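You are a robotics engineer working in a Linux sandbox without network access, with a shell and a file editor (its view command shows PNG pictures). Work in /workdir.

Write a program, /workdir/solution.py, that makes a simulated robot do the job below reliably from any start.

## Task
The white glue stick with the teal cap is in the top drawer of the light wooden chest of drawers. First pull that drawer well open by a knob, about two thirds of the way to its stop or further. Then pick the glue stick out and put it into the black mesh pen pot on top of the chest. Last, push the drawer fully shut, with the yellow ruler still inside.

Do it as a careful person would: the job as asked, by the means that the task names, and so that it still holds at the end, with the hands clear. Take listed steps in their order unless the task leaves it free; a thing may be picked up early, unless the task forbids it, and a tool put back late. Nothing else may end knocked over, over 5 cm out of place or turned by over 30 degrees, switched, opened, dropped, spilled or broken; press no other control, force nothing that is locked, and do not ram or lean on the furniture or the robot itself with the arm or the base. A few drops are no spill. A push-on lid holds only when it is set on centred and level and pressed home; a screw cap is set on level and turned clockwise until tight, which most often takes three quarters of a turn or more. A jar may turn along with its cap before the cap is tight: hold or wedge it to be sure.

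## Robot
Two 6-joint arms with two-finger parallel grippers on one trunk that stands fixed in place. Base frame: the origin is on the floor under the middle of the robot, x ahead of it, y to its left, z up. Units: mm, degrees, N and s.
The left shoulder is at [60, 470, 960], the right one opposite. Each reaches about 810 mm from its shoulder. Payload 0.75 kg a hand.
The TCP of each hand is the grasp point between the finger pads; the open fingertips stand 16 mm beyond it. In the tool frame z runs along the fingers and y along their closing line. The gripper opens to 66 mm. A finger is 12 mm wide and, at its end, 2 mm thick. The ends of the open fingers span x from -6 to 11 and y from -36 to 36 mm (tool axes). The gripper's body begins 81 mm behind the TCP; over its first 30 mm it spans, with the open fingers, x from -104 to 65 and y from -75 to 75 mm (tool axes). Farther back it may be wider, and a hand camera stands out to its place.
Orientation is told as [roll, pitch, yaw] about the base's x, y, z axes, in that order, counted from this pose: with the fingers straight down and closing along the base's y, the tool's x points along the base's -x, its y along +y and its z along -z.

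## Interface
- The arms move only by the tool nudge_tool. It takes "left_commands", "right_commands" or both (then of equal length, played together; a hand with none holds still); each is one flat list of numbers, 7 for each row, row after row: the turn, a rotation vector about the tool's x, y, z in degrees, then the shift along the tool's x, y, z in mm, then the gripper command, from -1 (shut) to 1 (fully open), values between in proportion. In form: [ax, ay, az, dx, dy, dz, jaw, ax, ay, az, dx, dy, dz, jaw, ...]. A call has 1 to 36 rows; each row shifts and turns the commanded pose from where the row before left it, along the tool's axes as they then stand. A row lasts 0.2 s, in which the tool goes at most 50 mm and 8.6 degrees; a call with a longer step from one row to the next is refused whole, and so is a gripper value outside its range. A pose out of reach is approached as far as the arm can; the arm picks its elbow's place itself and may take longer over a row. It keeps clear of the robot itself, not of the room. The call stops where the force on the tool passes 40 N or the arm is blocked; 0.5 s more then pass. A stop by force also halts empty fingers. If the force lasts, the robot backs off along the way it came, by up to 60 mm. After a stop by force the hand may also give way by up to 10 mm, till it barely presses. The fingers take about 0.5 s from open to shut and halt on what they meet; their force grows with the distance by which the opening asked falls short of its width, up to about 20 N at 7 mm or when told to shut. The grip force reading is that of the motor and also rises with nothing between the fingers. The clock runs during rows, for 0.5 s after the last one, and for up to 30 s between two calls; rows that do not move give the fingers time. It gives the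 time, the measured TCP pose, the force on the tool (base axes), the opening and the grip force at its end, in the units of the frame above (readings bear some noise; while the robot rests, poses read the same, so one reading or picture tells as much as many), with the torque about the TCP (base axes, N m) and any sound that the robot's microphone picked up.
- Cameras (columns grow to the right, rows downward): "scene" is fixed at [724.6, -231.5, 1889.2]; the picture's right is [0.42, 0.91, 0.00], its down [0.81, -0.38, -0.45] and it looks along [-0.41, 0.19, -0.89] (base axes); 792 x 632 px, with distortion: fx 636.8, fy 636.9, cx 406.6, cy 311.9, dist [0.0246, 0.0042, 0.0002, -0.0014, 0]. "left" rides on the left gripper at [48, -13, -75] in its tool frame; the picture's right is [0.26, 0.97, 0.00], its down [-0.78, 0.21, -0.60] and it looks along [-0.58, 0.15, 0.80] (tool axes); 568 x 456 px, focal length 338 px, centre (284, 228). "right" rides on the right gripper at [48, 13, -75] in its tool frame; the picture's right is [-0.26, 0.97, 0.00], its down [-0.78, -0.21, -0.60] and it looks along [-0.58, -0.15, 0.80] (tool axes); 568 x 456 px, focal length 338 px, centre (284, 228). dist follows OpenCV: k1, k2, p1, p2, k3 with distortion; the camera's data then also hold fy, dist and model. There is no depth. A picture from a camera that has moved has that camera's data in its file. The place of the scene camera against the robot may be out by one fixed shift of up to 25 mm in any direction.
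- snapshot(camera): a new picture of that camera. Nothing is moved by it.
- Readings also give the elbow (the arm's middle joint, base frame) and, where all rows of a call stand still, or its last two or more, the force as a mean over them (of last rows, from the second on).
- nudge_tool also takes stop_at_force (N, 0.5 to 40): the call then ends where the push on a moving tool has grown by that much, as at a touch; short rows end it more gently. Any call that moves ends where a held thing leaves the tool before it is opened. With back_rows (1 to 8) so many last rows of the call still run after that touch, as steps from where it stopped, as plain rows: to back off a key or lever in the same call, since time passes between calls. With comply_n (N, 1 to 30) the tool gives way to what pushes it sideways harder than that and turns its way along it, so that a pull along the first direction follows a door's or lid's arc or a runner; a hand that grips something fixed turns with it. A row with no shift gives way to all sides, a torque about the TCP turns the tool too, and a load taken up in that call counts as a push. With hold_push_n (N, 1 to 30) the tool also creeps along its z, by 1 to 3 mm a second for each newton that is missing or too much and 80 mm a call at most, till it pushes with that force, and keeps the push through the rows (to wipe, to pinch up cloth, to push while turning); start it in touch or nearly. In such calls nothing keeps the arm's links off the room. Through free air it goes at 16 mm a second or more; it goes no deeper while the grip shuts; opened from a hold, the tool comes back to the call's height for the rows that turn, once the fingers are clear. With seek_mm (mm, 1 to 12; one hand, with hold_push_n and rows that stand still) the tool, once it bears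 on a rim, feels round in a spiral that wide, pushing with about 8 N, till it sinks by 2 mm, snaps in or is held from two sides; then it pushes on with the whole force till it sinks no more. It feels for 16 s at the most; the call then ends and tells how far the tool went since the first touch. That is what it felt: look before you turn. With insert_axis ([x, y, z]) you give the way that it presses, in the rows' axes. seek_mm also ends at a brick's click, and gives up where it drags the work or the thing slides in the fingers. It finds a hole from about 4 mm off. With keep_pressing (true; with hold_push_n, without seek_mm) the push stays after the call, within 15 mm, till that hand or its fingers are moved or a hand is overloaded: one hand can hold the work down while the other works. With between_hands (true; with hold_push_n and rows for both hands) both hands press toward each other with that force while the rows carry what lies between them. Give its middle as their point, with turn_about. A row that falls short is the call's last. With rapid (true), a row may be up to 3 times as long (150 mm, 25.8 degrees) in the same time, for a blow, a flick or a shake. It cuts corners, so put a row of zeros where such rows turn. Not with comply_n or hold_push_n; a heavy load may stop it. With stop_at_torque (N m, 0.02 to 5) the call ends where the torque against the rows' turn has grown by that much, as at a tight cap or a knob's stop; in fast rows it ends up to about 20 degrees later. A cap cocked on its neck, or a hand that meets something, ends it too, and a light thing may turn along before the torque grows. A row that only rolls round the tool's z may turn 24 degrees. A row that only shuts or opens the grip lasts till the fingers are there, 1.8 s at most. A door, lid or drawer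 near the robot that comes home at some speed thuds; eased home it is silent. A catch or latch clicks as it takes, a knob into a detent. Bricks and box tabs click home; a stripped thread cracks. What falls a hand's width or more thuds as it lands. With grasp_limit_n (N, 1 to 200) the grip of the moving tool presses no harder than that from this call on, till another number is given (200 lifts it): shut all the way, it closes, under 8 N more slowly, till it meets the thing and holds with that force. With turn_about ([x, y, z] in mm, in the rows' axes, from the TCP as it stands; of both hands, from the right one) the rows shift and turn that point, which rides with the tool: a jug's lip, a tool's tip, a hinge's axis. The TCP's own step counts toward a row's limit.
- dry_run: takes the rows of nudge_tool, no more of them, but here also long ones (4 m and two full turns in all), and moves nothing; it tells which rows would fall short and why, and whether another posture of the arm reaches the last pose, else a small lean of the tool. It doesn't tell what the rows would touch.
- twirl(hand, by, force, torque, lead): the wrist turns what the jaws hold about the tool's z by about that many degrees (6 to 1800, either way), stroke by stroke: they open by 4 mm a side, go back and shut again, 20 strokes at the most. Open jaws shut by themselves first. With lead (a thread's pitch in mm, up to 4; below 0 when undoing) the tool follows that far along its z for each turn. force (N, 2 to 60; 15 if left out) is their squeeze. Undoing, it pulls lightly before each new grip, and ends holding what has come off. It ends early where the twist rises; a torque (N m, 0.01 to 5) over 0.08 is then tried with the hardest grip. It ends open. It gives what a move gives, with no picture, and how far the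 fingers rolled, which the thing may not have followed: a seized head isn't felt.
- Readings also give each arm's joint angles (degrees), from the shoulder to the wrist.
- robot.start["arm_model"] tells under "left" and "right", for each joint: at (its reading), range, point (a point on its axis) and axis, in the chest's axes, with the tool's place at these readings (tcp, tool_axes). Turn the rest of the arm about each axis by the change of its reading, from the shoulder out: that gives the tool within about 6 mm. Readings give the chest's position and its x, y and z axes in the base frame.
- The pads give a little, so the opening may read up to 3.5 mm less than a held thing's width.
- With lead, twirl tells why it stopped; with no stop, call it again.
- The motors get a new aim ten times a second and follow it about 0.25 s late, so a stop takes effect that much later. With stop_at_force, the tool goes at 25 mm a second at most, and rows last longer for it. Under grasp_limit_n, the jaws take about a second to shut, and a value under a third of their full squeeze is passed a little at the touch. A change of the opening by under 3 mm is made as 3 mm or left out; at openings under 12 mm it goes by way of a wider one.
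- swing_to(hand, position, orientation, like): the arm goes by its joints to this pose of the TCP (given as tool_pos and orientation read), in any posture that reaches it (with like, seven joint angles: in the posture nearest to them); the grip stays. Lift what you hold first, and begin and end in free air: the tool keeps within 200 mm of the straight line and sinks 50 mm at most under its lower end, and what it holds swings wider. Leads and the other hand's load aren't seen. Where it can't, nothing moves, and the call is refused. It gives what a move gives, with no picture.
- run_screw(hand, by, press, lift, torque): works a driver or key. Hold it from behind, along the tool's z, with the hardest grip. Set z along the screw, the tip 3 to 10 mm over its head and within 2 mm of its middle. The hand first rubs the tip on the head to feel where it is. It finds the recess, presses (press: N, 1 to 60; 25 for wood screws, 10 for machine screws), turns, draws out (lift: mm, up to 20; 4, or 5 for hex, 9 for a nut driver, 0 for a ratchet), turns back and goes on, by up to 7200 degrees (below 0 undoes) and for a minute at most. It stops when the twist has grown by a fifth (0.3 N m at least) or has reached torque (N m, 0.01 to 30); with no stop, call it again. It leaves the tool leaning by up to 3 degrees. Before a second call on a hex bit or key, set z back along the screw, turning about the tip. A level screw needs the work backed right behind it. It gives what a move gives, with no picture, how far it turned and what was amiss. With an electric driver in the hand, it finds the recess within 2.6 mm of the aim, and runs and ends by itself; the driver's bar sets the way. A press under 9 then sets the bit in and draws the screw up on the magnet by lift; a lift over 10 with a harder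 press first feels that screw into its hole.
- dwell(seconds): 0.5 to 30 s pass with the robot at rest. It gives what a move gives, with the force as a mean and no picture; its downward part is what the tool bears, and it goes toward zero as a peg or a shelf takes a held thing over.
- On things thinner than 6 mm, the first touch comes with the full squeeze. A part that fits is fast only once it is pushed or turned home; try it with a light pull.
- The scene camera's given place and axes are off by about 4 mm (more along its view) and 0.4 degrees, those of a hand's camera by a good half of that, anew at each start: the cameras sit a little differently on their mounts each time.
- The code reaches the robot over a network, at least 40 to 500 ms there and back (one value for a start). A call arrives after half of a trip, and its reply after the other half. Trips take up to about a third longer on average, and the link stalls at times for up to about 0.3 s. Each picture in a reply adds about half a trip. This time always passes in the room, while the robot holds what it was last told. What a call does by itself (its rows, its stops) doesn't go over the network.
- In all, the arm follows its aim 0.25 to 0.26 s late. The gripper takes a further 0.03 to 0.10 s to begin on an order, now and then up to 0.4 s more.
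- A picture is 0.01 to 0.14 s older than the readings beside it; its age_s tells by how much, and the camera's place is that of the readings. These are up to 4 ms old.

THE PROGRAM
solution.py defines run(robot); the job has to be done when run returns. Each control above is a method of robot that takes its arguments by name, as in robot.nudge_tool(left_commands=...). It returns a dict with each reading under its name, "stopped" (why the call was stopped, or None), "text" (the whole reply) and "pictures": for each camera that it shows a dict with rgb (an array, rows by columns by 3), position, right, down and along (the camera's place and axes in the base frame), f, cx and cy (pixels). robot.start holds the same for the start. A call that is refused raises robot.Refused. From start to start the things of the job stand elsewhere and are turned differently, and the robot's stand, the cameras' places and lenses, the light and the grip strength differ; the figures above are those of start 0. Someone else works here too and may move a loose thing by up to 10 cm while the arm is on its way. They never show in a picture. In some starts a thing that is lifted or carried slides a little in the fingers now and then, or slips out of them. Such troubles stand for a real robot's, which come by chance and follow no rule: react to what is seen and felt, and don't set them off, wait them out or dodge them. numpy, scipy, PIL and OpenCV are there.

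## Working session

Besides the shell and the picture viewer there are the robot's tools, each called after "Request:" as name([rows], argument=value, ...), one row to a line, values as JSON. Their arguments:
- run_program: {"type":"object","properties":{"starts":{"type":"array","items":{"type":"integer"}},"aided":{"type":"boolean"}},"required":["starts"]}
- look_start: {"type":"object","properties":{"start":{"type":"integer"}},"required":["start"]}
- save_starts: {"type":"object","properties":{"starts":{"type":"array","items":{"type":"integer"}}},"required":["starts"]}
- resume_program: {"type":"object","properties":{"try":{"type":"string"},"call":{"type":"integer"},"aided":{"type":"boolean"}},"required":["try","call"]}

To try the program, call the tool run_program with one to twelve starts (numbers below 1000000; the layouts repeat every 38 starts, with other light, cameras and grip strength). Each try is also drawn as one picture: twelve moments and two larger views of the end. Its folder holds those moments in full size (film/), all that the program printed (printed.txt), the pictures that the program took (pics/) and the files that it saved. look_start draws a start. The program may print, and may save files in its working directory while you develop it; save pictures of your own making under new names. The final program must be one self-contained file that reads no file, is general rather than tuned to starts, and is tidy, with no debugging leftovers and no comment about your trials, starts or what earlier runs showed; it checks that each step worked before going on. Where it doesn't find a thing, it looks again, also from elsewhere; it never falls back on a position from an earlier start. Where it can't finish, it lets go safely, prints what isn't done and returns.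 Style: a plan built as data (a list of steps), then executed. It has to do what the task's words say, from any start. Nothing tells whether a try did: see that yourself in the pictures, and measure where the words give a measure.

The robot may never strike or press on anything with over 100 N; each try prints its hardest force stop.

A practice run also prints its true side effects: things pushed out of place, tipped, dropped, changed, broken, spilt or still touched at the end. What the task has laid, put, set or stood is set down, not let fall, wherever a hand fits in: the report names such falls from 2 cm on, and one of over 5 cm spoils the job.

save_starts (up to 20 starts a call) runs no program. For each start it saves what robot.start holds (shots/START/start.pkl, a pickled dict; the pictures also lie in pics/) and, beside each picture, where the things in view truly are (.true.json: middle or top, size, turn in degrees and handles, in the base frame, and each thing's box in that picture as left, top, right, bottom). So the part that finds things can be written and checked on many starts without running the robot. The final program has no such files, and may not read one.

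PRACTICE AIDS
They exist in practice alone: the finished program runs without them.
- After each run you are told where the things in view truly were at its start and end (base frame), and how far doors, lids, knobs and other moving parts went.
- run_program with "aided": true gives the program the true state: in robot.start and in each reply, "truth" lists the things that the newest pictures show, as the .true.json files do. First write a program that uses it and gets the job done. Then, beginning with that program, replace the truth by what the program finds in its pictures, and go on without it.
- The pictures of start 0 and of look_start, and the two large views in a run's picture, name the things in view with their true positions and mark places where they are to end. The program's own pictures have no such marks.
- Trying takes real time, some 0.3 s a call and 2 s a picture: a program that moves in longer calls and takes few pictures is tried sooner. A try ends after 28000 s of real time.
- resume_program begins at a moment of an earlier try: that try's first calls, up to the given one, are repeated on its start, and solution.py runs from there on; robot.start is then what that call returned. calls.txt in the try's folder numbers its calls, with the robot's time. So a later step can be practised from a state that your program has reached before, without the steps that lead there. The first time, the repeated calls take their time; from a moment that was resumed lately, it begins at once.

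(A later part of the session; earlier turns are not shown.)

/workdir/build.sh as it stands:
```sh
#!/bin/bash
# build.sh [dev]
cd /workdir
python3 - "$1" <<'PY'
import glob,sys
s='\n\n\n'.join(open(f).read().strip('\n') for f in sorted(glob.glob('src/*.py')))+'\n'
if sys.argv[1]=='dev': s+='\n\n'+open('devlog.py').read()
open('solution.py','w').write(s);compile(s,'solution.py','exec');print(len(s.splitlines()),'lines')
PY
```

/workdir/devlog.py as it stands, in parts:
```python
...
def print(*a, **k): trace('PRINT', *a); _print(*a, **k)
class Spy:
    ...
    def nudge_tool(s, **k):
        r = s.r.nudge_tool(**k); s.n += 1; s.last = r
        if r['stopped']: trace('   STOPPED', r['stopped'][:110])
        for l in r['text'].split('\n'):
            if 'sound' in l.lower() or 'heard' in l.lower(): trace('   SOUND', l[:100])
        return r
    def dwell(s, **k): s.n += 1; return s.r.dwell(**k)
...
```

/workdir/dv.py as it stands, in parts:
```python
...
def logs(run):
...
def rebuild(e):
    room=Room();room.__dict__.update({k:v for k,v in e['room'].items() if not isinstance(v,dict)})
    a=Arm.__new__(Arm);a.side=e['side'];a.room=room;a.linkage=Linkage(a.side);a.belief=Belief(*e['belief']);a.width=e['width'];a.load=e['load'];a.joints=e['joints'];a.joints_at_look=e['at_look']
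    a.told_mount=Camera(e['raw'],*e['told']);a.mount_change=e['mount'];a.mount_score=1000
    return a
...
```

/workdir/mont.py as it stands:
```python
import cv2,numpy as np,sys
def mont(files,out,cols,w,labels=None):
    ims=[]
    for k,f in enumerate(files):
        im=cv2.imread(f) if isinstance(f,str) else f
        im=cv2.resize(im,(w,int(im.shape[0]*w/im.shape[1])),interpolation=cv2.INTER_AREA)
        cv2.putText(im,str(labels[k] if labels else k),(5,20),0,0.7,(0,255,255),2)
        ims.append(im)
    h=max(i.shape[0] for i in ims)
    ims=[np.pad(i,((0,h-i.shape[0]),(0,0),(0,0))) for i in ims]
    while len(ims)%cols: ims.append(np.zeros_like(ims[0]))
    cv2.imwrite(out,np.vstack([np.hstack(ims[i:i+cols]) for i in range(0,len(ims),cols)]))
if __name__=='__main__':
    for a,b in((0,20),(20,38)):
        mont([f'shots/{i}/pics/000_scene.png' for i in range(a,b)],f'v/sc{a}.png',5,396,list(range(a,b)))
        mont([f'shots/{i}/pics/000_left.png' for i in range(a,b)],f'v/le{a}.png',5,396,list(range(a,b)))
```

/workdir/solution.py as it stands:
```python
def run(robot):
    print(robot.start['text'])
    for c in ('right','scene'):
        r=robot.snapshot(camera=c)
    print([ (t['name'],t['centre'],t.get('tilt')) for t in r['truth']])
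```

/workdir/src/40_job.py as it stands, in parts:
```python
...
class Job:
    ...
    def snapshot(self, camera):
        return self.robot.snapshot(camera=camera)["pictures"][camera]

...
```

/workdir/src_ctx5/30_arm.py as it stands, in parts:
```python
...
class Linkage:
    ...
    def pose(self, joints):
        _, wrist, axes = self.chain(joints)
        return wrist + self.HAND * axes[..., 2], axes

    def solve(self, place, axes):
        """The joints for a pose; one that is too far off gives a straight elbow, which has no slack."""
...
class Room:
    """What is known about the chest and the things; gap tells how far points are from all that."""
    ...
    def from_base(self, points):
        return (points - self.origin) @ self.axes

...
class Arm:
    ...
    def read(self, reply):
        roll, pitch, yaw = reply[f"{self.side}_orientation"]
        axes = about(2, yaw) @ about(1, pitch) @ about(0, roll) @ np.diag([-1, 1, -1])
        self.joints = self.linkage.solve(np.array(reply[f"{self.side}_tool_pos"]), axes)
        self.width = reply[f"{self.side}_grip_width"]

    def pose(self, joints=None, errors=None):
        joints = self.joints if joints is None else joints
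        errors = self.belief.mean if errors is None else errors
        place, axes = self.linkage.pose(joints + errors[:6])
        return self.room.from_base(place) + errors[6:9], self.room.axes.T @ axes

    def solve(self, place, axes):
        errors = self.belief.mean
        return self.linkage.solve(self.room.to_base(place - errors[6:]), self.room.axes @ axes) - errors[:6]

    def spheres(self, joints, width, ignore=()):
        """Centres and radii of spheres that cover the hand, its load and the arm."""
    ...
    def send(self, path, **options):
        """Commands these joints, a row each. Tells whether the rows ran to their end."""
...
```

Request:
resume_program(try="019_start23", call=92, aided=true)

```text
start 23: the program ran to its end; ended at 246 s after 2 calls; force stops 4, the hardest at 47 N; side effects: chest drawer4 is still touched; picture: runs/020_start23/film.png
truly, at the start (base frame, mm): top chest drawer middle [888.0, 110.0, 767.0], slid to 0.0 (shut 0.0, open 343.0); pen pot middle [653.0, 190.0, 949.0], turned 49.0 degrees
truly, at the end (base frame, mm): top chest drawer middle [646.0, -132.0, 767.0], slid to 343.0 (shut 0.0, open 343.0); glue stick middle [449.0, -19.0, 779.0], turned 52.0 degrees; pen pot middle [653.0, 190.0, 949.0], turned 49.0 degrees; ruler middle [709.0, -110.0, 732.0], turned -45.0 degrees
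truly, parts that move: top chest drawer slides from 0 (shut) to 343 (open) mm: 0 at the start, 0 to 343 on the way, 343 at the end; desk fan speed dial turns from 0 (shut) to 120 (open) degrees: 0 at the start, 0 to 0 on the way, 0 at the end; dial turns from 0 (shut) to 355 (open) degrees: 0 at the start, 0 to 0 on the way, 0 at the end; second chest drawer slides from 0 (shut) to 343 (open) mm: 0 at the start, 0 to 0 on the way, 0 at the end; desk fan vanes turns from 0 (shut) to 180 (open) degrees: 0 at the start, 0 to 0 on the way, 0 at the end
time: 245.2
left_tool_pos: [302.6, 477.0, 1151.5]
left_orientation: [-1.2, 1.1, -0.2]
left_force: [-2.7, 0.5, -1.0]
left_moment: [-0.11, 0.05, -0.06]
left_grip_width: 65.9
left_gripper_force: 0.0
left_joint angles: [-2.5, -18.7, 0.0, 91.7, 1.2, 108.3, -2.4]
left_elbow: [20.0, 467.9, 1262.9]
right_tool_pos: [454.9, -40.6, 823.5]
right_orientation: [0.9, -10.8, 94.4]
right_force: [8.1, 10.0, -9.1]
right_moment: [-0.69, 0.55, -0.18]
right_grip_width: 39.0
right_gripper_force: 0.1
right_joint angles: [44.4, 51.5, 0.0, 54.0, 9.5, 68.5, -53.2]
right_elbow: [253.9, -279.9, 1100.2]
right joints allow a turn about the tool's z of: [230.0, -120.0]
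chest position: [0.3, 0.4, 960.0]
chest axes: [[1.0, -0.0001, -0.0004], [0.0001, 1.0, -0.0004], [0.0004, 0.0004, 1.0]]
stops so far: 4, the hardest at 47 N
stopped in row 4 (right hand): the force on the tool passed its limit at 47 N (the readings are from after the stop); the commanded pose is now the measured one
[('top chest drawer', [646.0, -132.0, 767.0], None), ('glue stick', [449.0, -19.0, 779.0], 0), ('pen pot', [653.0, 190.0, 949.0], 0), ('ruler', [709.0, -110.0, 732.0], 0)]
```

```bash
cd /workdir; ls runs/020_start23/pics | tail -6; python3 - <<'E'
import cv2,glob,numpy as np
fs=sorted(glob.glob('runs/020_start23/pics/*.png'))
s=[f for f in fs if 'scene' in f][-1]; r=[f for f in fs if 'right' in f][-1]
a=cv2.imread(s);b=cv2.imread(r);print(a.shape,b.shape)
g=lambda im:(255*(im/255.)**0.5).astype(np.uint8)
h,w=a.shape[:2]
c=cv2.resize(g(a)[int(h*.35):int(h*.75),int(w*.3):int(w*.7)],None,fx=3,fy=3,interpolation=cv2.INTER_CUBIC)
b=cv2.resize(g(b),(int(b.shape[1]*c.shape[0]/b.shape[0]),c.shape[0]))
cv2.imwrite('v/a.png',np.hstack([c,b]))
E
```

```text
119_right.json
119_right.png
120_scene.json
120_scene.png
(632, 792, 3) (456, 568, 3)
```

View /workdir/v/a.png

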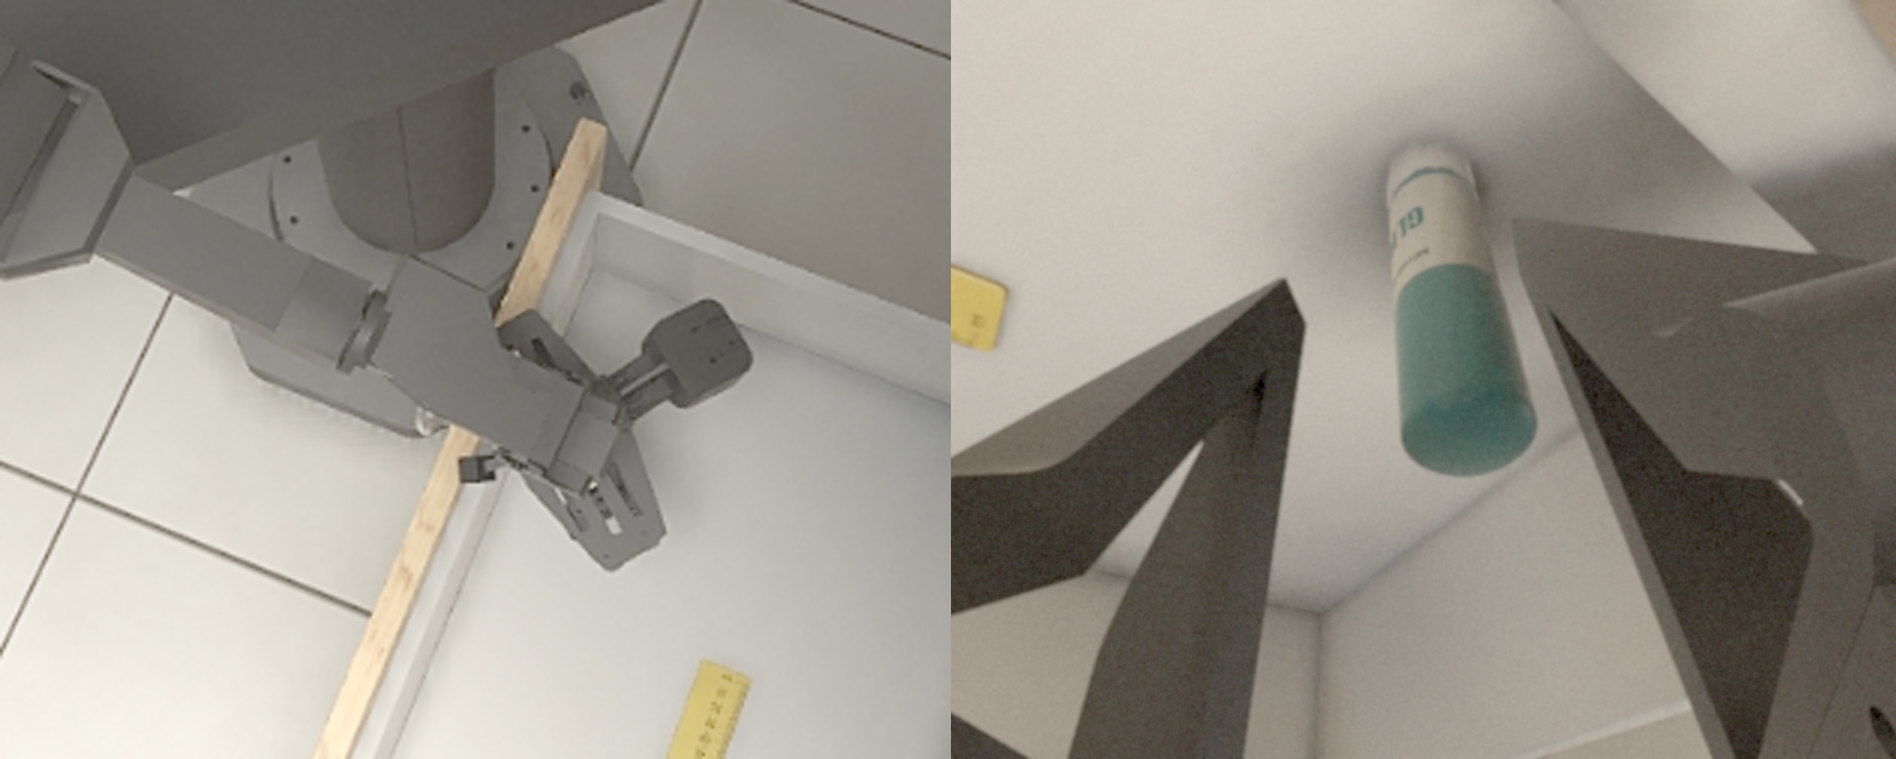

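```bash
cd /workdir; ./build.sh dev; cat dv.py; cat > t60.py <<'E'
from dv import *
e=[e for e in logs('019_start23') if e['n']==80][0]
arm=rebuild(e); arm.belief.mean=e['after']
p,ax=arm.pose(); print(p,ax.round(2),arm.joints, arm.room.from_base(arm.linkage.shoulder))
for at,lag in [([228.5,-230.1,821.4],[2.1,-.3,-10.5]),([227.9,-230.4,821.6],[2.1,2.1,-11.4]),([227.6,-230.1,821.3],[4.8,4.4,-15.7]),([227.7,-229.6,821.9],[8.3,4.9,-26.1]),([239.1,-223.4,823.5],[0,0,0])]:
    q=arm.solve(np.array(at),ax);qa=arm.solve(np.array(at)+lag,ax);print(q.round(1),(qa-q).round(1))
arm.load=None;arm.room.stick=None;arm.room.holder=arm
for q,w in [([48,57,44,8,72,-60],41.3),([48,57,44,8,72,-60],23),([47,51,55,9,66,-61],41.3),([44.4,51.5,54,9.5,68.5,-53.2],39)]:
    q=np.array(q,float);c,r=arm.spheres(q,w);g=arm.room.gap(c,343,())-r;k=g.argmin();print(arm.pose(q)[0],g[k],r[k],c[k],(c[k]-arm.pose(q)[0])@arm.pose(q)[1])
E
OMP_NUM_THREADS=1 python3 t60.py
```

```text
1672 lines
import sys,time,glob,pickle
from lib import *
from mont import mont
exec(''.join(open(f).read()+'\n\n' for f in sorted(glob.glob('/workdir/src/[1-8]*.py'))))
np.set_printoptions(suppress=True,linewidth=220,precision=1)
class Fake:
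    def __init__(s,start): s.start=start
def setup(start,th):
    o,u,v=frame(th);room=Room();room.origin=o;room.axes=np.column_stack([u,v,[0,0,1]])
    arms=[Arm(Fake(start),s,room) for s in('left','right')];arms[0].other=arms[1];arms[1].other=arms[0]
    return room,arms
def logs(run):
    L=pickle.load(open(f'/workdir/runs/{run}/log.pkl','rb'))
    files={s:sorted(glob.glob(f'/workdir/runs/{run}/pics/*_{s}.png')) for s in('left','right','scene')}
    files['scene']=files['scene'][1:]
    for e in L:
        if e['side'] in files:
            f=files[e['side']].pop(0)[:-4];e['file']=f;e.setdefault('n',-1);e['run']=run
            if run[:3]=='007':
                j=json.load(open(f+'.json'));e['raw']=dict(e['raw'],**{k:np.array(j[k]) for k in ('position','right','down','along')})
            e['raw']['rgb']=cv2.imread(f+'.png')[...,::-1].copy()
    return L
def rebuild(e):
    room=Room();room.__dict__.update({k:v for k,v in e['room'].items() if not isinstance(v,dict)})
    a=Arm.__new__(Arm);a.side=e['side'];a.room=room;a.linkage=Linkage(a.side);a.belief=Belief(*e['belief']);a.width=e['width'];a.load=e['load'];a.joints=e['joints'];a.joints_at_look=e['at_look']
    a.told_mount=Camera(e['raw'],*e['told']);a.mount_change=e['mount'];a.mount_score=1000
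    return a
def truth(e,name):
    for t in e['truth']:
        if t['name']==name: return t
def gam(rgb,g=.7): return (255*(rgb/255)**g).astype(np.uint8)
[ 230.7 -226.   863.9] [[ 0.5  0.9 -0.1]
 [ 0.8 -0.5 -0.1]
 [-0.2 -0.  -1. ]] [ 47.5  54.5  40.5   7.5  79.1 -58.1] [ 824.7 -174.2  960. ]
[ 47.9  57.4  43.    7.6  73.7 -58.4] [ 0.  -0.   2.1  0.1 -2.  -0.2]
[ 47.9  57.6  42.6   7.6  73.9 -58.3] [-0.2 -0.   2.2  0.1 -2.2 -0.5]
[ 47.9  57.8  42.4   7.6  74.  -58.4] [-0.4 -0.6  4.3  0.2 -3.6 -0.9]
[ 47.8  57.7  42.4   7.6  74.  -58.4] [-0.4 -0.9  6.8  0.3 -5.9 -1.3]
[ 47.3  53.8  49.8   7.8  70.7 -59.4] [0. 0. 0. 0. 0. 0.]
[ 226.2 -232.7  821.3] 5.848476409912109 45.0 [ 655.2 -182.6 1027.8] [ 212.4  344.8 -255.4]
[ 226.2 -232.7  821.3] 5.848476409912109 45.0 [ 655.2 -182.6 1027.8] [ 212.4  344.8 -255.4]
[ 240.8 -223.8  825.6] -0.341796875 3.5 [ 286.8 -224.6  844.3] [ 18.3  39.5 -24. ]
[ 244.1 -199.4  825.3] -0.7612030506134033 3.5 [ 287.3 -206.8  846.6] [ 18.3  38.3 -24. ]
```

```bash
cd /workdir; cat > solution.py <<'E'
def run(robot):
    def show(r): print(r['right_tool_pos'],r['right_joint angles'],r['right_force'],r['right_moment'],r['stopped'])
    show(robot.start)
    show(robot.dwell(seconds=1))
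    print(robot.dry_run(right_commands=[0,0,0,0,0,-1,0.25])['text'])
E
```

```text
(no output)
```

Request:
resume_program(try="019_start23", call=86, aided=true)

```text
start 23: the program ran to its end; ended at 239 s after 2 calls; force stops 2, the hardest at 40 N; side effects: none; picture: runs/021_start23/film.png
truly, at the start (base frame, mm): top chest drawer middle [888.0, 110.0, 767.0], slid to 0.0 (shut 0.0, open 343.0); pen pot middle [653.0, 190.0, 949.0], turned 49.0 degrees
truly, at the end (base frame, mm): top chest drawer middle [646.0, -132.0, 767.0], slid to 343.0 (shut 0.0, open 343.0); glue stick middle [449.0, -19.0, 779.0], turned 52.0 degrees; pen pot middle [653.0, 190.0, 949.0], turned 49.0 degrees; ruler middle [709.0, -110.0, 732.0], turned -45.0 degrees; desk fan speed dial middle [751.0, 285.0, 947.0], turned to 0.0 degrees (shut 0.0, open 120.0)
truly, parts that move: top chest drawer slides from 0 (shut) to 343 (open) mm: 0 at the start, 0 to 343 on the way, 343 at the end; desk fan speed dial turns from 0 (shut) to 120 (open) degrees: 0 at the start, 0 to 0 on the way, 0 at the end; dial turns from 0 (shut) to 355 (open) degrees: 0 at the start, 0 to 0 on the way, 0 at the end; second chest drawer slides from 0 (shut) to 343 (open) mm: 0 at the start, 0 to 0 on the way, 0 at the end; desk fan vanes turns from 0 (shut) to 180 (open) degrees: 0 at the start, 0 to 0 on the way, 0 at the end
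[445.3, -7.0, 820.1] [47.6, 57.1, 0.0, 43.9, 8.4, 72.6, -59.5] [-8.2, -9.9, -0.5] [0.32, -0.2, -0.06] None
[445.4, -6.9, 820.2] [47.6, 57.1, 0.0, 43.8, 8.4, 72.6, -59.5] [-6.4, -8.4, -0.5] [0.24, -0.22, -0.05] None
every row is in reach
```

```bash
cd /workdir; cat > solution.py <<'E'
def run(robot):
    def show(r): print(r['right_tool_pos'],r['right_joint angles'],r['right_force'],r['right_moment'],r['stopped'], r['text'].split('\n')[-2:])
    show(robot.start)
    j=2*41/66-1
    for k in range(3): show(robot.nudge_tool(right_commands=[0,0,0,0,0,0,j]*2))
    for k in range(8): show(robot.nudge_tool(right_commands=[0,0,0,0,0,-4,j]*2))
E
```

```text
(no output)
```

Request:
resume_program(try="019_start23", call=86, aided=true)

```text
start 23: the program ran to its end; ended at 249 s after 11 calls; force stops 1, the hardest at 40 N; side effects: none; picture: runs/022_start23/film.png
truly, at the start (base frame, mm): top chest drawer middle [888.0, 110.0, 767.0], slid to 0.0 (shut 0.0, open 343.0); pen pot middle [653.0, 190.0, 949.0], turned 49.0 degrees
truly, at the end (base frame, mm): top chest drawer middle [646.0, -132.0, 767.0], slid to 343.0 (shut 0.0, open 343.0); glue stick middle [448.0, -19.0, 779.0], turned 53.0 degrees; pen pot middle [653.0, 190.0, 949.0], turned 49.0 degrees; ruler middle [709.0, -110.0, 732.0], turned -45.0 degrees
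truly, parts that move: top chest drawer slides from 0 (shut) to 343 (open) mm: 0 at the start, 0 to 343 on the way, 343 at the end; desk fan speed dial turns from 0 (shut) to 120 (open) degrees: 0 at the start, 0 to 0 on the way, 0 at the end
.0, 0.0, 0.0], [0.0, 1.0, 0.0], [0.0, 0.0, 1.0]]', 'stops so far: 2, the hardest at 40 N']
[445.4, -6.8, 820.3] [47.6, 57.1, 0.0, 43.8, 8.4, 72.6, -59.5] [-7.4, -8.7, -0.8] [0.25, -0.17, 0.0] None ['chest axes: [[1.0, 0.0, 0.0], [0.0, 1.0, 0.0], [0.0, 0.0, 1.0]]', 'stops so far: 2, the hardest at 40 N']
[445.4, -6.8, 820.4] [47.6, 57.1, 0.0, 43.8, 8.4, 72.6, -59.5] [-6.8, -7.7, -0.8] [0.23, -0.17, -0.02] None ['chest axes: [[1.0, 0.0, 0.0], [0.0, 1.0, 0.0], [0.0, 0.0, 1.0]]', 'stops so far: 2, the hardest at 40 N']
[443.3, -10.9, 810.7] [47.4, 56.4, 0.0, 47.0, 8.6, 70.1, -60.0] [-16.5, -18.7, 0.3] [0.29, -0.13, -0.14] stopped in row 2 (right hand): the force on the tool passed its limit at 40 N (the readings are from after the stop); the commanded pose is now the measured one ['stops so far: 3, the hardest at 40 N', 'stopped in row 2 (right hand): the force on the tool passed its limit at 40 N (the readings are from after the stop); the commanded pose is now the measured one']
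[442.8, -11.4, 811.2] [47.4, 56.4, 0.0, 46.9, 8.6, 70.6, -60.1] [7.9, 9.5, -1.0] [0.31, -0.19, -0.09] None ['chest axes: [[1.0, 0.0, 0.0], [0.0, 1.0, 0.0], [0.0, 0.0, 1.0]]', 'stops so far: 3, the hardest at 40 N']
[440.2, -14.1, 810.2] [47.4, 56.4, 0.0, 47.0, 8.6, 71.5, -60.1] [11.2, 12.5, -4.7] [0.3, -0.14, -0.09] None ['chest axes: [[1.0, 0.0, 0.0], [0.0, 1.0, 0.0], [0.0, 0.0, 1.0]]', 'stops so far: 3, the hardest at 40 N']
[438.6, -15.9, 812.5] [47.4, 56.2, 0.0, 47.0, 8.6, 72.4, -60.1] [10.9, 12.5, -6.4] [0.33, -0.17, -0.08] None ['chest axes: [[1.0, 0.0, 0.0], [0.0, 1.0, 0.0], [0.0, 0.0, 1.0]]', 'stops so far: 3, the hardest at 40 N']
[439.4, -18.1, 820.2] [47.2, 55.4, 0.0, 47.0, 8.6, 73.3, -60.1] [9.8, 10.1, -6.2] [0.33, -0.15, -0.1] None ['chest axes: [[1.0, 0.0, 0.0], [0.0, 1.0, 0.0], [0.0, 0.0, 1.0]]', 'stops so far: 3, the hardest at 40 N']
[438.9, -19.5, 826.2] [47.1, 54.8, 0.0, 47.0, 8.5, 74.1, -60.1] [1.3, 3.0, -8.5] [0.32, -0.14, -0.07] None ['chest axes: [[1.0, 0.0, 0.0], [0.0, 1.0, 0.0], [0.0, 0.0, 1.0]]', 'stops so far: 3, the hardest at 40 N']
[439.8, -20.5, 834.2] [47.0, 54.3, 0.0, 46.4, 8.5, 75.3, -60.1] [0.2, 0.8, -8.0] [0.35, -0.18, -0.05] None ['chest axes: [[1.0, 0.0, 0.0], [0.0, 1.0, 0.0], [0.0, 0.0, 1.0]]', 'stops so far: 3, the hardest at 40 N']
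[440.4, -21.6, 842.3] [46.9, 53.5, 0.0, 46.3, 8.5, 76.0, -60.1] [4.8, 6.3, -6.5] [0.32, -0.15, -0.06] None ['chest axes: [[1.0, 0.0, 0.0], [0.0, 1.0, 0.0], [0.0, 0.0, 1.0]]', 'stops so far: 3, the hardest at 40 N']
```

```bash
cd /workdir; ./build.sh >/dev/null; cat >> solution.py <<'E'


def run(robot):
    np.set_printoptions(suppress=True, linewidth=220, precision=1)
    robot.start['pictures'] = {'right': robot.snapshot(camera='right')['pictures']['right']}
    arm = Arm(robot, 'right', Room()); arm.jaw = -1
    nudge = robot.nudge_tool
    class R:
        def nudge_tool(s, **k):
            s.last = nudge(**k); return s.last
    arm.robot = R()
    def go(d, n):
        p, ax = arm.linkage.pose(arm.aim)
        d = np.array(d, float) @ np.array([[-.707, -.707, 0], [.707, -.707, 0], [0, 0, 1]])
        ok = arm.send(arm.linkage.solve(p + np.arange(1, n + 1)[:, None] / n * d, ax))
        print(d, n, ok, 'aim', arm.aim, 'off', arm.aim - arm.joints, 'lag', arm.linkage.pose(arm.aim)[0] - arm.linkage.pose(arm.joints)[0], arm.robot.last['right_force'])
    for d, n in [((0,0,-10),2),((0,0,-10),2),((2,0,0),2),((3,0,0),2),((5,0,0),2),((0,0,0),3),((0,0,.5),2),((-10,0,0),2),((0,0,-10),3),((0,0,-10),3),((0,0,-10),3),((3,2,-5),2),((3,0,-10),2),((0,0,-.5),2)]: go(d, n)
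    arm.jaw = 0.25
    for d, n in [((0,0,0),4),((0,0,0),4),((0,0,.5),2),((0,0,.5),2),((0,0,10),5)]: go(d, n)
E
```

```text
(no output)
```

Request:
resume_program(try="019_start23", call=81, aided=true)

```text
start 23: the program ran to its end; ended at 253 s after 20 calls; force stops 2, the hardest at 40 N; side effects: chest drawer4 is still touched; picture: runs/023_start23/film.png
truly, at the start (base frame, mm): top chest drawer middle [888.0, 110.0, 767.0], slid to 0.0 (shut 0.0, open 343.0); pen pot middle [653.0, 190.0, 949.0], turned 49.0 degrees
truly, at the end (base frame, mm): top chest drawer middle [646.0, -132.0, 767.0], slid to 343.0 (shut 0.0, open 343.0); glue stick middle [450.0, -15.0, 779.0], turned 53.0 degrees; pen pot middle [653.0, 190.0, 949.0], turned 49.0 degrees; ruler middle [709.0, -110.0, 732.0], turned -45.0 degrees; desk fan speed dial middle [751.0, 285.0, 947.0], turned to 0.0 degrees (shut 0.0, open 120.0)
truly, parts that move: top chest drawer slides from 0 (shut) to 343 (open) mm: 0 at the start, 0 to 343 on the way, 343 at the end; desk fan speed dial turns from 0 (shut) to 120 (open) degrees: 0 at the start, 0 to 0 on the way, 0 at the end; dial turns from 0 (shut) to 355 (open) degrees: 0 at the start, 0 to 0 on the way, 0 at the end; second chest drawer slides from 0 (shut) to 343 (open) mm: 0 at the start, 0 to 0 on the way, 0 at the end; desk fan vanes turns from 0 (shut) to 180 (open) degrees: 0 at the start, 0 to 0 on the way, 0 at the end
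6.5  41.5   8.1  76.3 -59.1] off [-0.   0.7 -0.2  0.1  0.2  0. ] lag [-0.9 -0.8 -6.1] [3.4, 2.5, 5.1]
[-1.4 -1.4  0. ] 2 True aim [ 47.6  55.8  42.9   8.1  75.6 -59.2] off [ 0.   0.  -0.   0.   0.2  0. ] lag [-0.7 -0.3 -0.1] [8.1, 7.6, 3.0]
[-2.1 -2.1  0. ] 2 True aim [ 47.6  54.8  44.9   8.2  74.6 -59.3] off [-0.  -1.  -0.1  0.   0.2  0. ] lag [ 1.3  1.3 10.8] [15.4, 16.0, -0.5]
[-3.5 -3.5  0. ] 2 True aim [ 47.6  53.2  48.    8.2  73.1 -59.5] off [-0.  -1.9  0.4 -0.  -0.  -0. ] lag [ 1.9  1.8 17. ] [21.8, 23.4, -2.1]
[0. 0. 0.] 3 True aim [ 47.6  53.2  48.    8.2  73.1 -59.5] off [-0.  -1.8  0.2 -0.   0.  -0. ] lag [ 2.2  1.9 17. ] [19.3, 20.7, -2.6]
[0.  0.  0.5] 2 True aim [ 47.6  53.1  48.    8.2  73.2 -59.5] off [-0.  -1.8  0.1 -0.   0.1  0.1] lag [ 2.4  2.  17.5] [19.5, 21.4, -3.0]
[7.1 7.1 0. ] 2 True aim [ 47.6  56.5  41.4   8.1  76.3 -59.1] off [-0.1  0.6 -0.8 -0.2  0.4  0.5] lag [ 1.7 -0.3 -1.6] [-19.2, -21.5, -0.6]
[  0.   0. -10.] 3 True aim [ 47.6  57.   42.3   8.2  74.9 -59.3] off [-0.1  0.3  0.4 -0.2 -0.4  0.2] lag [ 0.5 -1.8 -5.1] [1.9, 3.3, 5.3]
[  0.   0. -10.] 3 True aim [ 47.6  57.7  43.    8.2  73.6 -59.5] off [-0.1  0.3  0.3 -0.2 -0.2  0.3] lag [ 0.2 -2.  -5. ] [2.6, 2.8, 4.8]
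[  0.   0. -10.] 3 True aim [ 47.6  58.4  43.6   8.3  72.4 -59.7] off [-0.   1.   0.3 -0.4 -0.4  0.2] lag [ -0.5  -3.  -12.2] [-4.4, -4.7, 10.6]
[-0.7 -3.5 -5. ] 2 True aim [ 47.4  57.7  45.8   8.4  70.8 -60.1] off [-0.2  1.1  1.  -0.5 -0.4  0.1] lag [ -1.5  -6.6 -16.9] [14.2, 15.2, 15.0]
[ -2.1  -2.1 -10. ] 2 True aim [ 47.4  57.6  48.1   8.5  68.7 -60.4] off [-0.1  2.2  0.7 -0.6 -0.2  0.1] lag [ -3.4  -8.3 -26.8] [12.4, 12.1, 20.8]
[ 0.   0.  -0.5] 2 True aim [ 47.4  57.6  48.1   8.5  68.7 -60.4] off [-0.1  2.2  0.7 -0.7 -0.2  0.2] lag [ -3.5  -8.5 -27.3] [6.7, 8.1, 20.1]
[0. 0. 0.] 4 True aim [ 47.4  57.6  48.1   8.5  68.7 -60.4] off [-0.1  2.3  0.6 -0.6 -0.1  0.1] lag [ -3.5  -8.6 -27.8] [-6.8, -7.9, -0.7]
[0. 0. 0.] 4 True aim [ 47.4  57.6  48.1   8.5  68.7 -60.4] off [-0.1  2.3  0.7 -0.6 -0.2  0.2] lag [ -3.5  -8.7 -27.9] [-6.2, -6.6, -1.3]
[0.  0.  0.5] 2 True aim [ 47.4  57.6  48.1   8.5  68.7 -60.4] off [ 0.1  4.4 -5.3 -1.5  6.5  0.5] lag [ -4.5  -7.9 -20.7] [19.4, 19.7, 15.8]
[0.  0.  0.5] 2 True aim [ 47.4  57.6  48.    8.5  68.8 -60.4] off [ 0.2  4.5 -5.6 -1.7  6.8  0.6] lag [ -4.5  -7.7 -20.3] [19.5, 21.2, 14.4]
[ 0.  0. 10.] 5 True aim [ 47.4  56.7  47.7   8.4  69.9 -60.2] off [ 0.2  3.7 -6.1 -1.6  7.   0.8] lag [-2.3 -4.6 -9. ] [10.0, 12.2, 7.5]
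```

```bash
cd /workdir; grep -n -A9 "set_down \['right'" runs/018_start2/trace.txt | cut -c1-170; python3 - <<'E'
s=open('solution.py').read()
i=s.index("    for d, n in [((0,0,-10),2),((0,0,-10),2)")
s=s[:i]+'''    for d, n in [((0,0,-30),6),((0,0,-15),4),((0,0,-10),3),((0,0,-10),3),((6,0,-5),3)]: go(d, n)
    arm.jaw = 0.25
    for d, n in [((0,0,0),4),((0,0,0),4),((0,0,.5),2),((0,0,.5),2),((0,0,10),5),((0,0,30),5),((30,0,30),5)]: go(d, n)
'''
s=s.replace("print(d, n, ok, 'aim', arm.aim, 'off'","print(d, n, ok, 'off'")
open('solution.py','w').write(s)
E
```

```text
87:> set_down ['right', [[[49.2, -180.5, 858.2], [-6.1, 3.5, -7.1]], [[49.2, -180.5, 814.2], [-6.1, 3.5, -7.1]]], 41.0]
88-  #51 r 2 at [  49.5 -182.   858.5] lag [-1.7  0.6 -0.8] q [ 64  47  67 -49  44  79] F [21  8  3] w 23.5 33 T 173.4
89-  #52 r 9 at [  48.9 -179.9  817.7] lag [ 0.7  1.8 -8.5] q [ 64  51  68 -53  41  85] F [5 0 6] w 23.5 33 T 176.1
90-  #53 r 2 at [  47.8 -180.2  817.4] lag [  1.1   0.5 -10.3] q [ 64  51  68 -54  41  85] F [19  6 10] w 23.5 33 T 177.4
91-  #54 r 2 at [  47.3 -180.1  817.4] lag [  4.4   0.4 -15.2] q [ 64  51  68 -54  40  85] F [ 3  0 12] w 23.5 33 T 178.8
92-  #55 r 2 at [  47.2 -180.2  817.3] lag [  7.2  -0.1 -18.6] q [ 64  51  68 -54  40  85] F [6 3 9] w 23.5 33 T 180.1
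93-  #56 r 4 at [  47.2 -180.2  818. ] lag [  7.2  -0.2 -19.3] q [ 64  51  68 -53  40  85] F [7 3 0] w 41.5 0 T 182.8
94-> withdraw []
95-  #57 r 13 at [  79.  -196.5  905.9] lag [-4.9 -0.7 22. ] q [ 66  39  72 -45  49  77] F [-4 -1 -8] w 41.5 0 T 186.4
96-> find_stick []
```

Request:
resume_program(try="018_start2", call=51, aided=true)

```text
start 2: the program ran to its end; ended at 194 s after 13 calls; force stops 1, the hardest at 40 N; side effects: none; picture: runs/024_start2/film.png
truly, at the start (base frame, mm): top chest drawer middle [711.0, 75.0, 767.0], slid to 0.0 (shut 0.0, open 343.0); pen pot middle [471.0, 174.0, 949.0], turned -30.0 degrees; desk fan vanes middle [595.0, 270.0, 1165.0], turned to 0.0 degrees (shut 0.0, open 180.0); desk fan speed dial middle [575.0, 249.0, 947.0], turned to 0.0 degrees (shut 0.0, open 120.0); desk fan middle [624.0, 299.0, 1099.0], turned -45.0 degrees
truly, at the end (base frame, mm): top chest drawer middle [551.0, -86.0, 767.0], slid to 227.3 (shut 0.0, open 343.0); glue stick middle [437.0, 50.0, 779.0], turned 56.0 degrees; pen pot middle [471.0, 174.0, 949.0], turned -30.0 degrees; desk fan speed dial middle [575.0, 249.0, 947.0], turned to 0.0 degrees (shut 0.0, open 120.0); kitchen timer middle [727.0, 6.0, 917.0], turned -45.0 degrees; desk fan plug middle [528.0, 670.0, 1000.0], turned -45.0 degrees; dial middle [727.0, 6.0, 948.0], turned to 0.0 degrees (shut 0.0, open 355.0); desk fan vanes middle [595.0, 270.0, 1165.0], turned to 0.0 degrees (shut 0.0, open 180.0); desk fan cord middle [571.0, 521.0, 909.0]; ruler middle [724.0, -173.0, 732.0], turned -45.0 degrees; desk fan middle [624.0, 299.0, 1099.0], turned -45.0 degrees; second chest drawer middle [711.0, 75.0, 579.0], slid to 0.0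 (shut 0.0, open 343.0)
truly, parts that move: top chest drawer slides from 0 (shut) to 343 (open) mm: 0 at the start, 0 to 227.3 on the way, 227.3 at the end; desk fan vanes turns from 0 (shut) to 180 (open) degrees: 0 at the start, 0 to 0 on the way, 0 at the end; desk fan speed dial turns from 0 (shut) to 120 (open) degrees: 0 at the start, 0 to 0 on the way, 0 at the end; dial turns from 0 (shut) to 355 (open) degrees: 0 at the start, 0 to 0 on the way, 0 at the end; second chest drawer slides from 0 (shut) to 343 (open) mm: 0 at the start, 0 to 0 on the way, 0 at the end
[  0.   0. -30.] 6 True off [-0.   0.2  0.6 -0.2 -0.3  0.3] lag [-1.1 -1.9 -5.1] [1.4, 4.6, 3.9]
[  0.   0. -15.] 4 True off [ 0.   0.2  0.5 -0.6 -0.6  0.7] lag [-0.9 -0.5 -3.8] [-3.9, -7.9, 4.7]
[  0.   0. -10.] 3 True off [-0.   0.9  0.5  0.1 -0.6  1. ] lag [ -2.8  -2.7 -13.5] [-8.0, -13.2, 12.5]
[  0.   0. -10.] 3 True off [ 0.   1.7  0.6  0.4 -0.7  1.1] lag [ -5.   -4.7 -23.4] [-8.3, -14.8, 16.5]
[-4.2 -4.2 -5. ] 3 True off [ 0.3  1.4  1.9  0.7 -0.5  1.2] lag [ -9.7  -9.3 -28.2] [6.6, 14.8, 13.2]
[0. 0. 0.] 4 True off [ 0.2  1.4  1.9  0.8 -0.5  1.2] lag [ -9.7  -9.5 -28.5] [-3.0, -6.4, 0.5]
[0. 0. 0.] 4 True off [ 0.2  1.4  2.   0.8 -0.6  1.3] lag [ -9.8  -9.6 -28.7] [-3.7, -7.5, 1.0]
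[0.  0.  0.5] 2 True off [ 0.   0.7 -2.   7.3  1.7 -7.3] lag [-4.9 -1.3 -6.7] [2.0, 4.2, 4.7]
[0.  0.  0.5] 2 True off [ 0.   0.6 -2.1  7.4  1.9 -7.3] lag [-4.4 -1.1 -5.3] [3.0, 5.8, 4.5]
[ 0.  0. 10.] 5 True off [-0.  -0.6 -2.2  7.5  2.3 -7.7] lag [-2.3  0.8  8.4] [5.5, 9.3, -4.4]
[ 0.  0. 30.] 5 True off [-0.1 -1.5 -2.9  7.5  2.8 -7.6] lag [-0.2  4.1 21.5] [7.8, 14.2, -9.6]
[-21.2 -21.2  30. ] 5 True off [-0.1 -1.6 -2.7  7.6  2.6 -7.7] lag [-0.6  2.5 20.1] [8.5, 16.7, -7.5]
```

```bash
cd /workdir; for r in runs/01[789]_start*; do echo "$r"; grep -E "^  #[0-9]+ [lr] [0-9]+ at .* q \[ *-?[0-9] +-(1[4-9]|2[0-4]) " $r/trace.txt | sed -E 's/ at \[[^]]*\]//; s/ F .*//; s/ +/ /g' | awk '{k=$2; if(!(k in l) || l[k]!=$0) printf "%s;", $0; l[k]=$0}' | cut -c1-420; echo; done 2>/dev/null | head -48
```

```text
runs/017_start0
 #26 l 22 lag [ 5.7 -0.5 3.1] q [ -2 -18 91 1 108 -1]; #27 r 4 lag [0.1 0.5 0.2] q [ 0 -19 91 0 109 0]; #46 r 53 lag [ 2. -2.5 6.9] q [ 0 -18 91 0 109 0]; #48 r 4 lag [ 0.8 -1.6 2.1] q [ 0 -19 91 0 109 0]; #68 r 31 lag [-2.3 -1.4 6.8] q [ -1 -19 92 0 108 -1]; #70 l 4 lag [2.3 3.2 0.8] q [ -2 -19 91 1 109 -1]; #87 r 1 lag [-4. 0.2 -1.9] q [ -2 -20 93 1 108 -2]; #90 l 16 lag [2.7 1.8 5.2] q [ -2 -20 92 2 108 -2]; #92 l

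runs/017_start14
 #24 l 21 lag [ 2.7 -2.6 -0.6] q [ 0 -19 90 0 109 0]; #26 l 4 lag [ 1.5 -0.3 0.4] q [ 0 -19 91 0 109 -1]; #50 l 33 lag [ 2.9 -1.7 -0.8] q [ 0 -19 90 0 109 -1]; #53 l 4 lag [ 1.4 0.1 -0.6] q [ 0 -19 90 0 109 -1]; #77 l 20 lag [4.2 0.8 4.2] q [ -1 -19 91 1 108 -2];

runs/017_start5
 #28 l 21 lag [5.9 0.4 3.1] q [ -2 -19 91 1 109 -2]; #30 l 4 lag [3.8 2.2 3.1] q [ -2 -19 91 1 109 -2]; #57 l 23 lag [ 6.1 -0.2 3.2] q [ -2 -18 91 2 109 -2]; #60 l 4 lag [5.6 1.7 3.8] q [ -2 -19 91 2 108 -2]; #90 l 20 lag [2. 1.5 5.8] q [ -1 -19 92 0 108 -2];

runs/017_start6
 #24 l 23 lag [ 5.1 -4.3 3.9] q [ 0 -18 91 0 108 0]; #26 l 4 lag [ 3. -2. 4.] q [ 0 -19 91 0 108 0]; #53 l 23 lag [ 3.8 -3.1 4.1] q [ -1 -18 91 1 109 -1]; #56 l 4 lag [ 4.1 -1.6 4.6] q [ -1 -18 91 1 109 -1]; #82 l 20 lag [3.3 0.9 6.6] q [ -1 -19 92 1 108 -1];

runs/018_start12
 #25 l 23 lag [ 8.9 -0.1 1.8] q [ -2 -18 90 1 109 -2]; #26 r 4 lag [-0. 0.3 0.2] q [ 0 -19 91 0 109 0]; #45 r 32 lag [ 3.9 -1.7 6.5] q [ 0 -18 91 0 109 0]; #47 l 4 lag [5.7 3.2 1. ] q [ -3 -19 91 1 109 -2]; #70 l 35 lag [8.4 0.1 2. ] q [ -2 -18 90 1 109 -2]; #73 l 4 lag [7.3 1.3 2.3] q [ -2 -18 90 1 109 -2]; #98 l 16 lag [ 6.6 -1.5 6.5] q [ -1 -18 91 1 108 -1];

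runs/018_start2
 #3 l 6 lag [ 3.7 -2.1 1.9] q [ -1 -19 91 1 109 -1]; #4 r 4 lag [0.3 0.1 0.1] q [ 0 -19 91 0 109 0]; #29 r 44 lag [ 2.5 -3.1 7.2] q [ -1 -18 91 1 109 -2]; #31 r 4 lag [ 1.7 -3.6 4. ] q [ -1 -18 91 1 109 -2]; #59 r 31 lag [ 1.6 -5.3 2.6] q [ -1 -19 91 1 108 -1]; #61 l 4 lag [1.1 0.4 1.4] q [ -1 -19 91 1 109 -1]; #87 l 8 lag [ 3. -4.1 1.6] q [ 8 -20 76 5 116 -5]; #88 l 4 lag [-2. -0.7 -1.1] q [ 0 -20 91 1 109 0]; #91 r

runs/018_start21
 #3 l 6 lag [ 4.2 -1.8 0.8] q [ -1 -19 90 1 109 0]; #4 r 4 lag [-0.1 0.1 -0.3] q [ 0 -19 91 0 109 0]; #28 r 45 lag [ 0.7 -0.8 6.6] q [ -1 -19 92 1 109 -1]; #30 l 4 lag [1.5 0.8 2.4] q [ -1 -19 91 1 109 -1]; #56 l 9 lag [ 3.6 -2.8 1.1] q [ 9 -22 75 11 108 7]; #57 l 5 lag [-0.1 -0.1 -3. ] q [ -1 -20 90 1 109 -1]; #60 r 4 lag [-2.3 -0.4 0.4] q [ -1 -20 91 1 109 -1]; #96 r 49 lag [-0.9 -5.9 6. ] q [ -2 -19 91 1 108 -2];

runs/018_start3
 #2 l 4 lag [-0.1 0.2 -0.2] q [ 0 -19 91 0 109 0]; #36 l 37 lag [4.5 1.5 1.2] q [ -2 -19 91 1 109 -2]; #37 r 4 lag [-0.1 0.4 0.1] q [ 0 -19 91 0 109 0]; #56 r 43 lag [ 3.2 -0.8 8.6] q [ 0 -19 92 0 108 0]; #58 r 4 lag [ 1.8 -1. 5.1] q [ 0 -19 91 0 109 0]; #78 r 52 lag [-2.2 -0.1 4.9] q [ 0 -20 92 0 108 0]; #80 r 4 lag [-2.8 -0.1 2.1] q [ 0 -20 92 0 108 -1]; #104 r 20 lag [-1.9 -0. -0.3] q [ 0 -20 91 0 109 0]; #106 l 4

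runs/018_start36
 #21 l 13 lag [ 4.1 -1.6 1.8] q [ -1 -19 91 1 109 -1]; #22 r 4 lag [ 0.1 -0.2 -0.3] q [ 0 -19 91 0 109 0]; #39 r 33 lag [ 1.3 -1.4 7. ] q [ 0 -19 92 0 109 0]; #41 r 4 lag [ 0.9 -1. 2.8] q [ 0 -19 91 0 109 0]; #59 r 32 lag [-1.2 -0.3 5.5] q [ -1 -19 92 0 108 0]; #61 r 4 lag [-2.2 0.7 2.2] q [ 0 -20 92 0 109 0]; #88 r 21 lag [2.6 0.3 0.9] q [ 0 -19 91 0 108 0]; #90 l 4 lag [1.3 1.5 0.7] q [ -1 -19 91 1 109 -1]; #117 l 

runs/018_start8
 #2 r 17 lag [-0.3 -2.5 4.2] q [ -1 -19 91 1 109 -1]; #23 l 21 lag [6.6 0. 2. ] q [ -2 -18 91 1 109 -2]; #24 r 4 lag [-2.1 -1.1 4.2] q [ -1 -19 92 1 109 -1]; #41 r 32 lag [ 1.1 -3.7 10.2] q [ -1 -18 92 1 109 0]; #43 l 4 lag [4.4 3.1 0.9] q [ -2 -19 91 2 109 -2]; #71 l 10 lag [7.6 1.5 1.2] q [ -2 -18 90 1 109 -2]; #74 r 4 lag [-1.4 -1.5 3.6] q [ -1 -19 91 1 109 0]; #95 r 37 lag [ 2.5 -4.3 9.5] q [ -1 -18 92 1 108 -1];

runs/019_start1
 #24 l 7 lag [31. -6.1 3.5] q [ 5 -18 82 1 100 30]; #25 l 7 lag [25.5 -4.4 -3.8] q [ -4 -16 87 1 108 -4]; #26 r 4 lag [-0.3 -0.3 0.1] q [ 0 -19 91 0 109 0]; #44 r 33 lag [-0.2 -0.2 5.8] q [ 0 -19 92 1 108 0]; #46 l 4 lag [28.5 -5.2 4.2] q [ 4 -19 79 -2 118 15]; #50 l 8 lag [28.1 -8.6 0.3] q [ 9 -15 90 20 110 5]; #51 l 4 lag [25.3 -6.1 3.7] q [ 0 -20 89 6 110 -5]; #52 l 2 lag [20.6 -1.7 -1.2] q [ -4 -16 88 1 109 -4]; 

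runs/019_start10
 #24 l 22 lag [ 5.6 -2.3 2.6] q [ -1 -18 90 1 109 -1]; #26 l 4 lag [ 4.1 -0.9 2.5] q [ -1 -18 91 1 109 -1]; #54 r 1 lag [-0.4 0.1 0.1] q [ 0 -19 91 0 109 0]; #60 r 1 lag [0. 0. 0.] q [ 0 -19 91 0 109 0]; #66 r 1 lag [-0.2 0.1 0.2] q [ 0 -19 91 0 109 0]; #72 r 1 lag [0.1 0.1 0.1] q [ 0 -19 91 0 109 0]; #78 r 1 lag [-0.2 0.1 0.2] q [ 0 -19 91 0 109 0]; #99 l 24 lag [ 1.6 -1.2 -0.3] q [ -1 -19 91 1 108 -1];

runs/019_start11
 #2 l 4 lag [-0.6 -0. 0. ] q [ 0 -19 91 0 109 0]; #29 l 21 lag [8.8 2. 3.2] q [ -3 -19 91 1 108 -2]; #30 r 4 lag [-0.4 0. -0.1] q [ 0 -19 91 0 109 0]; #49 r 53 lag [ 2.3 -0.7 8.3] q [ 0 -18 92 0 109 0]; #51 l 4 lag [6. 5. 2.5] q [ -3 -19 91 1 108 -3]; #78 l 11 lag [10.7 2.2 0.8] q [ -3 -18 90 1 108 -3]; #81 r 4 lag [-0.5 0.7 1.5] q [ 0 -19 91 0 109 0]; #104 r 39 lag [ 5.1 -3.3 3.4] q [ 0 -18 91 0 108 0]; #105 l 4 lag

runs/019_start13
 #20 l 22 lag [ 7.8 7.8 -11.7] q [ -2 -19 88 -1 111 1]; #21 r 4 lag [ 0.3 -0.4 0.2] q [ 0 -19 91 0 109 0]; #43 r 34 lag [ 3.2 -2.7 7.2] q [ 0 -18 91 0 109 0]; #45 l 4 lag [ 5. 10.6 -12.7] q [ -2 -19 88 0 111 0]; #70 l 15 lag [ 7.1 8.2 -12.3] q [ -2 -19 88 0 111 0]; #73 l 4 lag [ 6. 9.1 -11.7] q [ -2 -19 88 0 111 0]; #114 l 20 lag [-1.1 0.8 2.6] q [ -1 -20 92 1 108 0];

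runs/019_start15
 #27 l 22 lag [ 2. -2.9 -0.8] q [ 0 -18 90 0 109 0]; #29 l 1 lag [-1.1 0.1 0.5] q [ 0 -19 90 1 109 0]; #30 r 1 lag [0.1 0.2 0.2] q [ 0 -19 91 0 109 0]; #31 l 1 lag [-0.2 0.4 -1. ] q [ -1 -19 90 2 109 -1]; #32 r 1 lag [0. 0. 0.] q [ 0 -19 91 0 109 0]; #33 l 1 lag [ 0.2 0.6 -0.4] q [ -2 -19 90 2 110 -1]; #34 r 1 lag [0. 0. 0.] q [ 0 -19 91 0 109 0]; #35 l 1 lag [-0.1 0.6 -0.7] q [ -2 -19 90 3 110 -1]; #36 r 1 lag [-0. 

runs/019_start17
 #2 r 17 lag [ 1.3 -2.9 3. ] q [ -1 -18 91 1 109 -1]; #26 l 21 lag [ 6.6 -0.6 1.9] q [ -2 -18 90 1 109 -2]; #27 r 4 lag [-1.6 -1.9 3.5] q [ -1 -19 91 1 109 -1]; #48 r 43 lag [ 2.3 -3.2 9. ] q [ -1 -18 91 1 109 -1]; #50 l 4 lag [4.1 2.9 0.8] q [ -2 -19 91 1 109 -2]; #74 l 12 lag [7.1 0.3 3. ] q [ -2 -19 91 1 108 -2]; #77 r 4 lag [-0.4 -2.6 2.8] q [ -1 -19 91 1 109 -1]; #97 r 45 lag [ 2.2 -2.2 8.6] q [ -1 -18 92 1 109 
```

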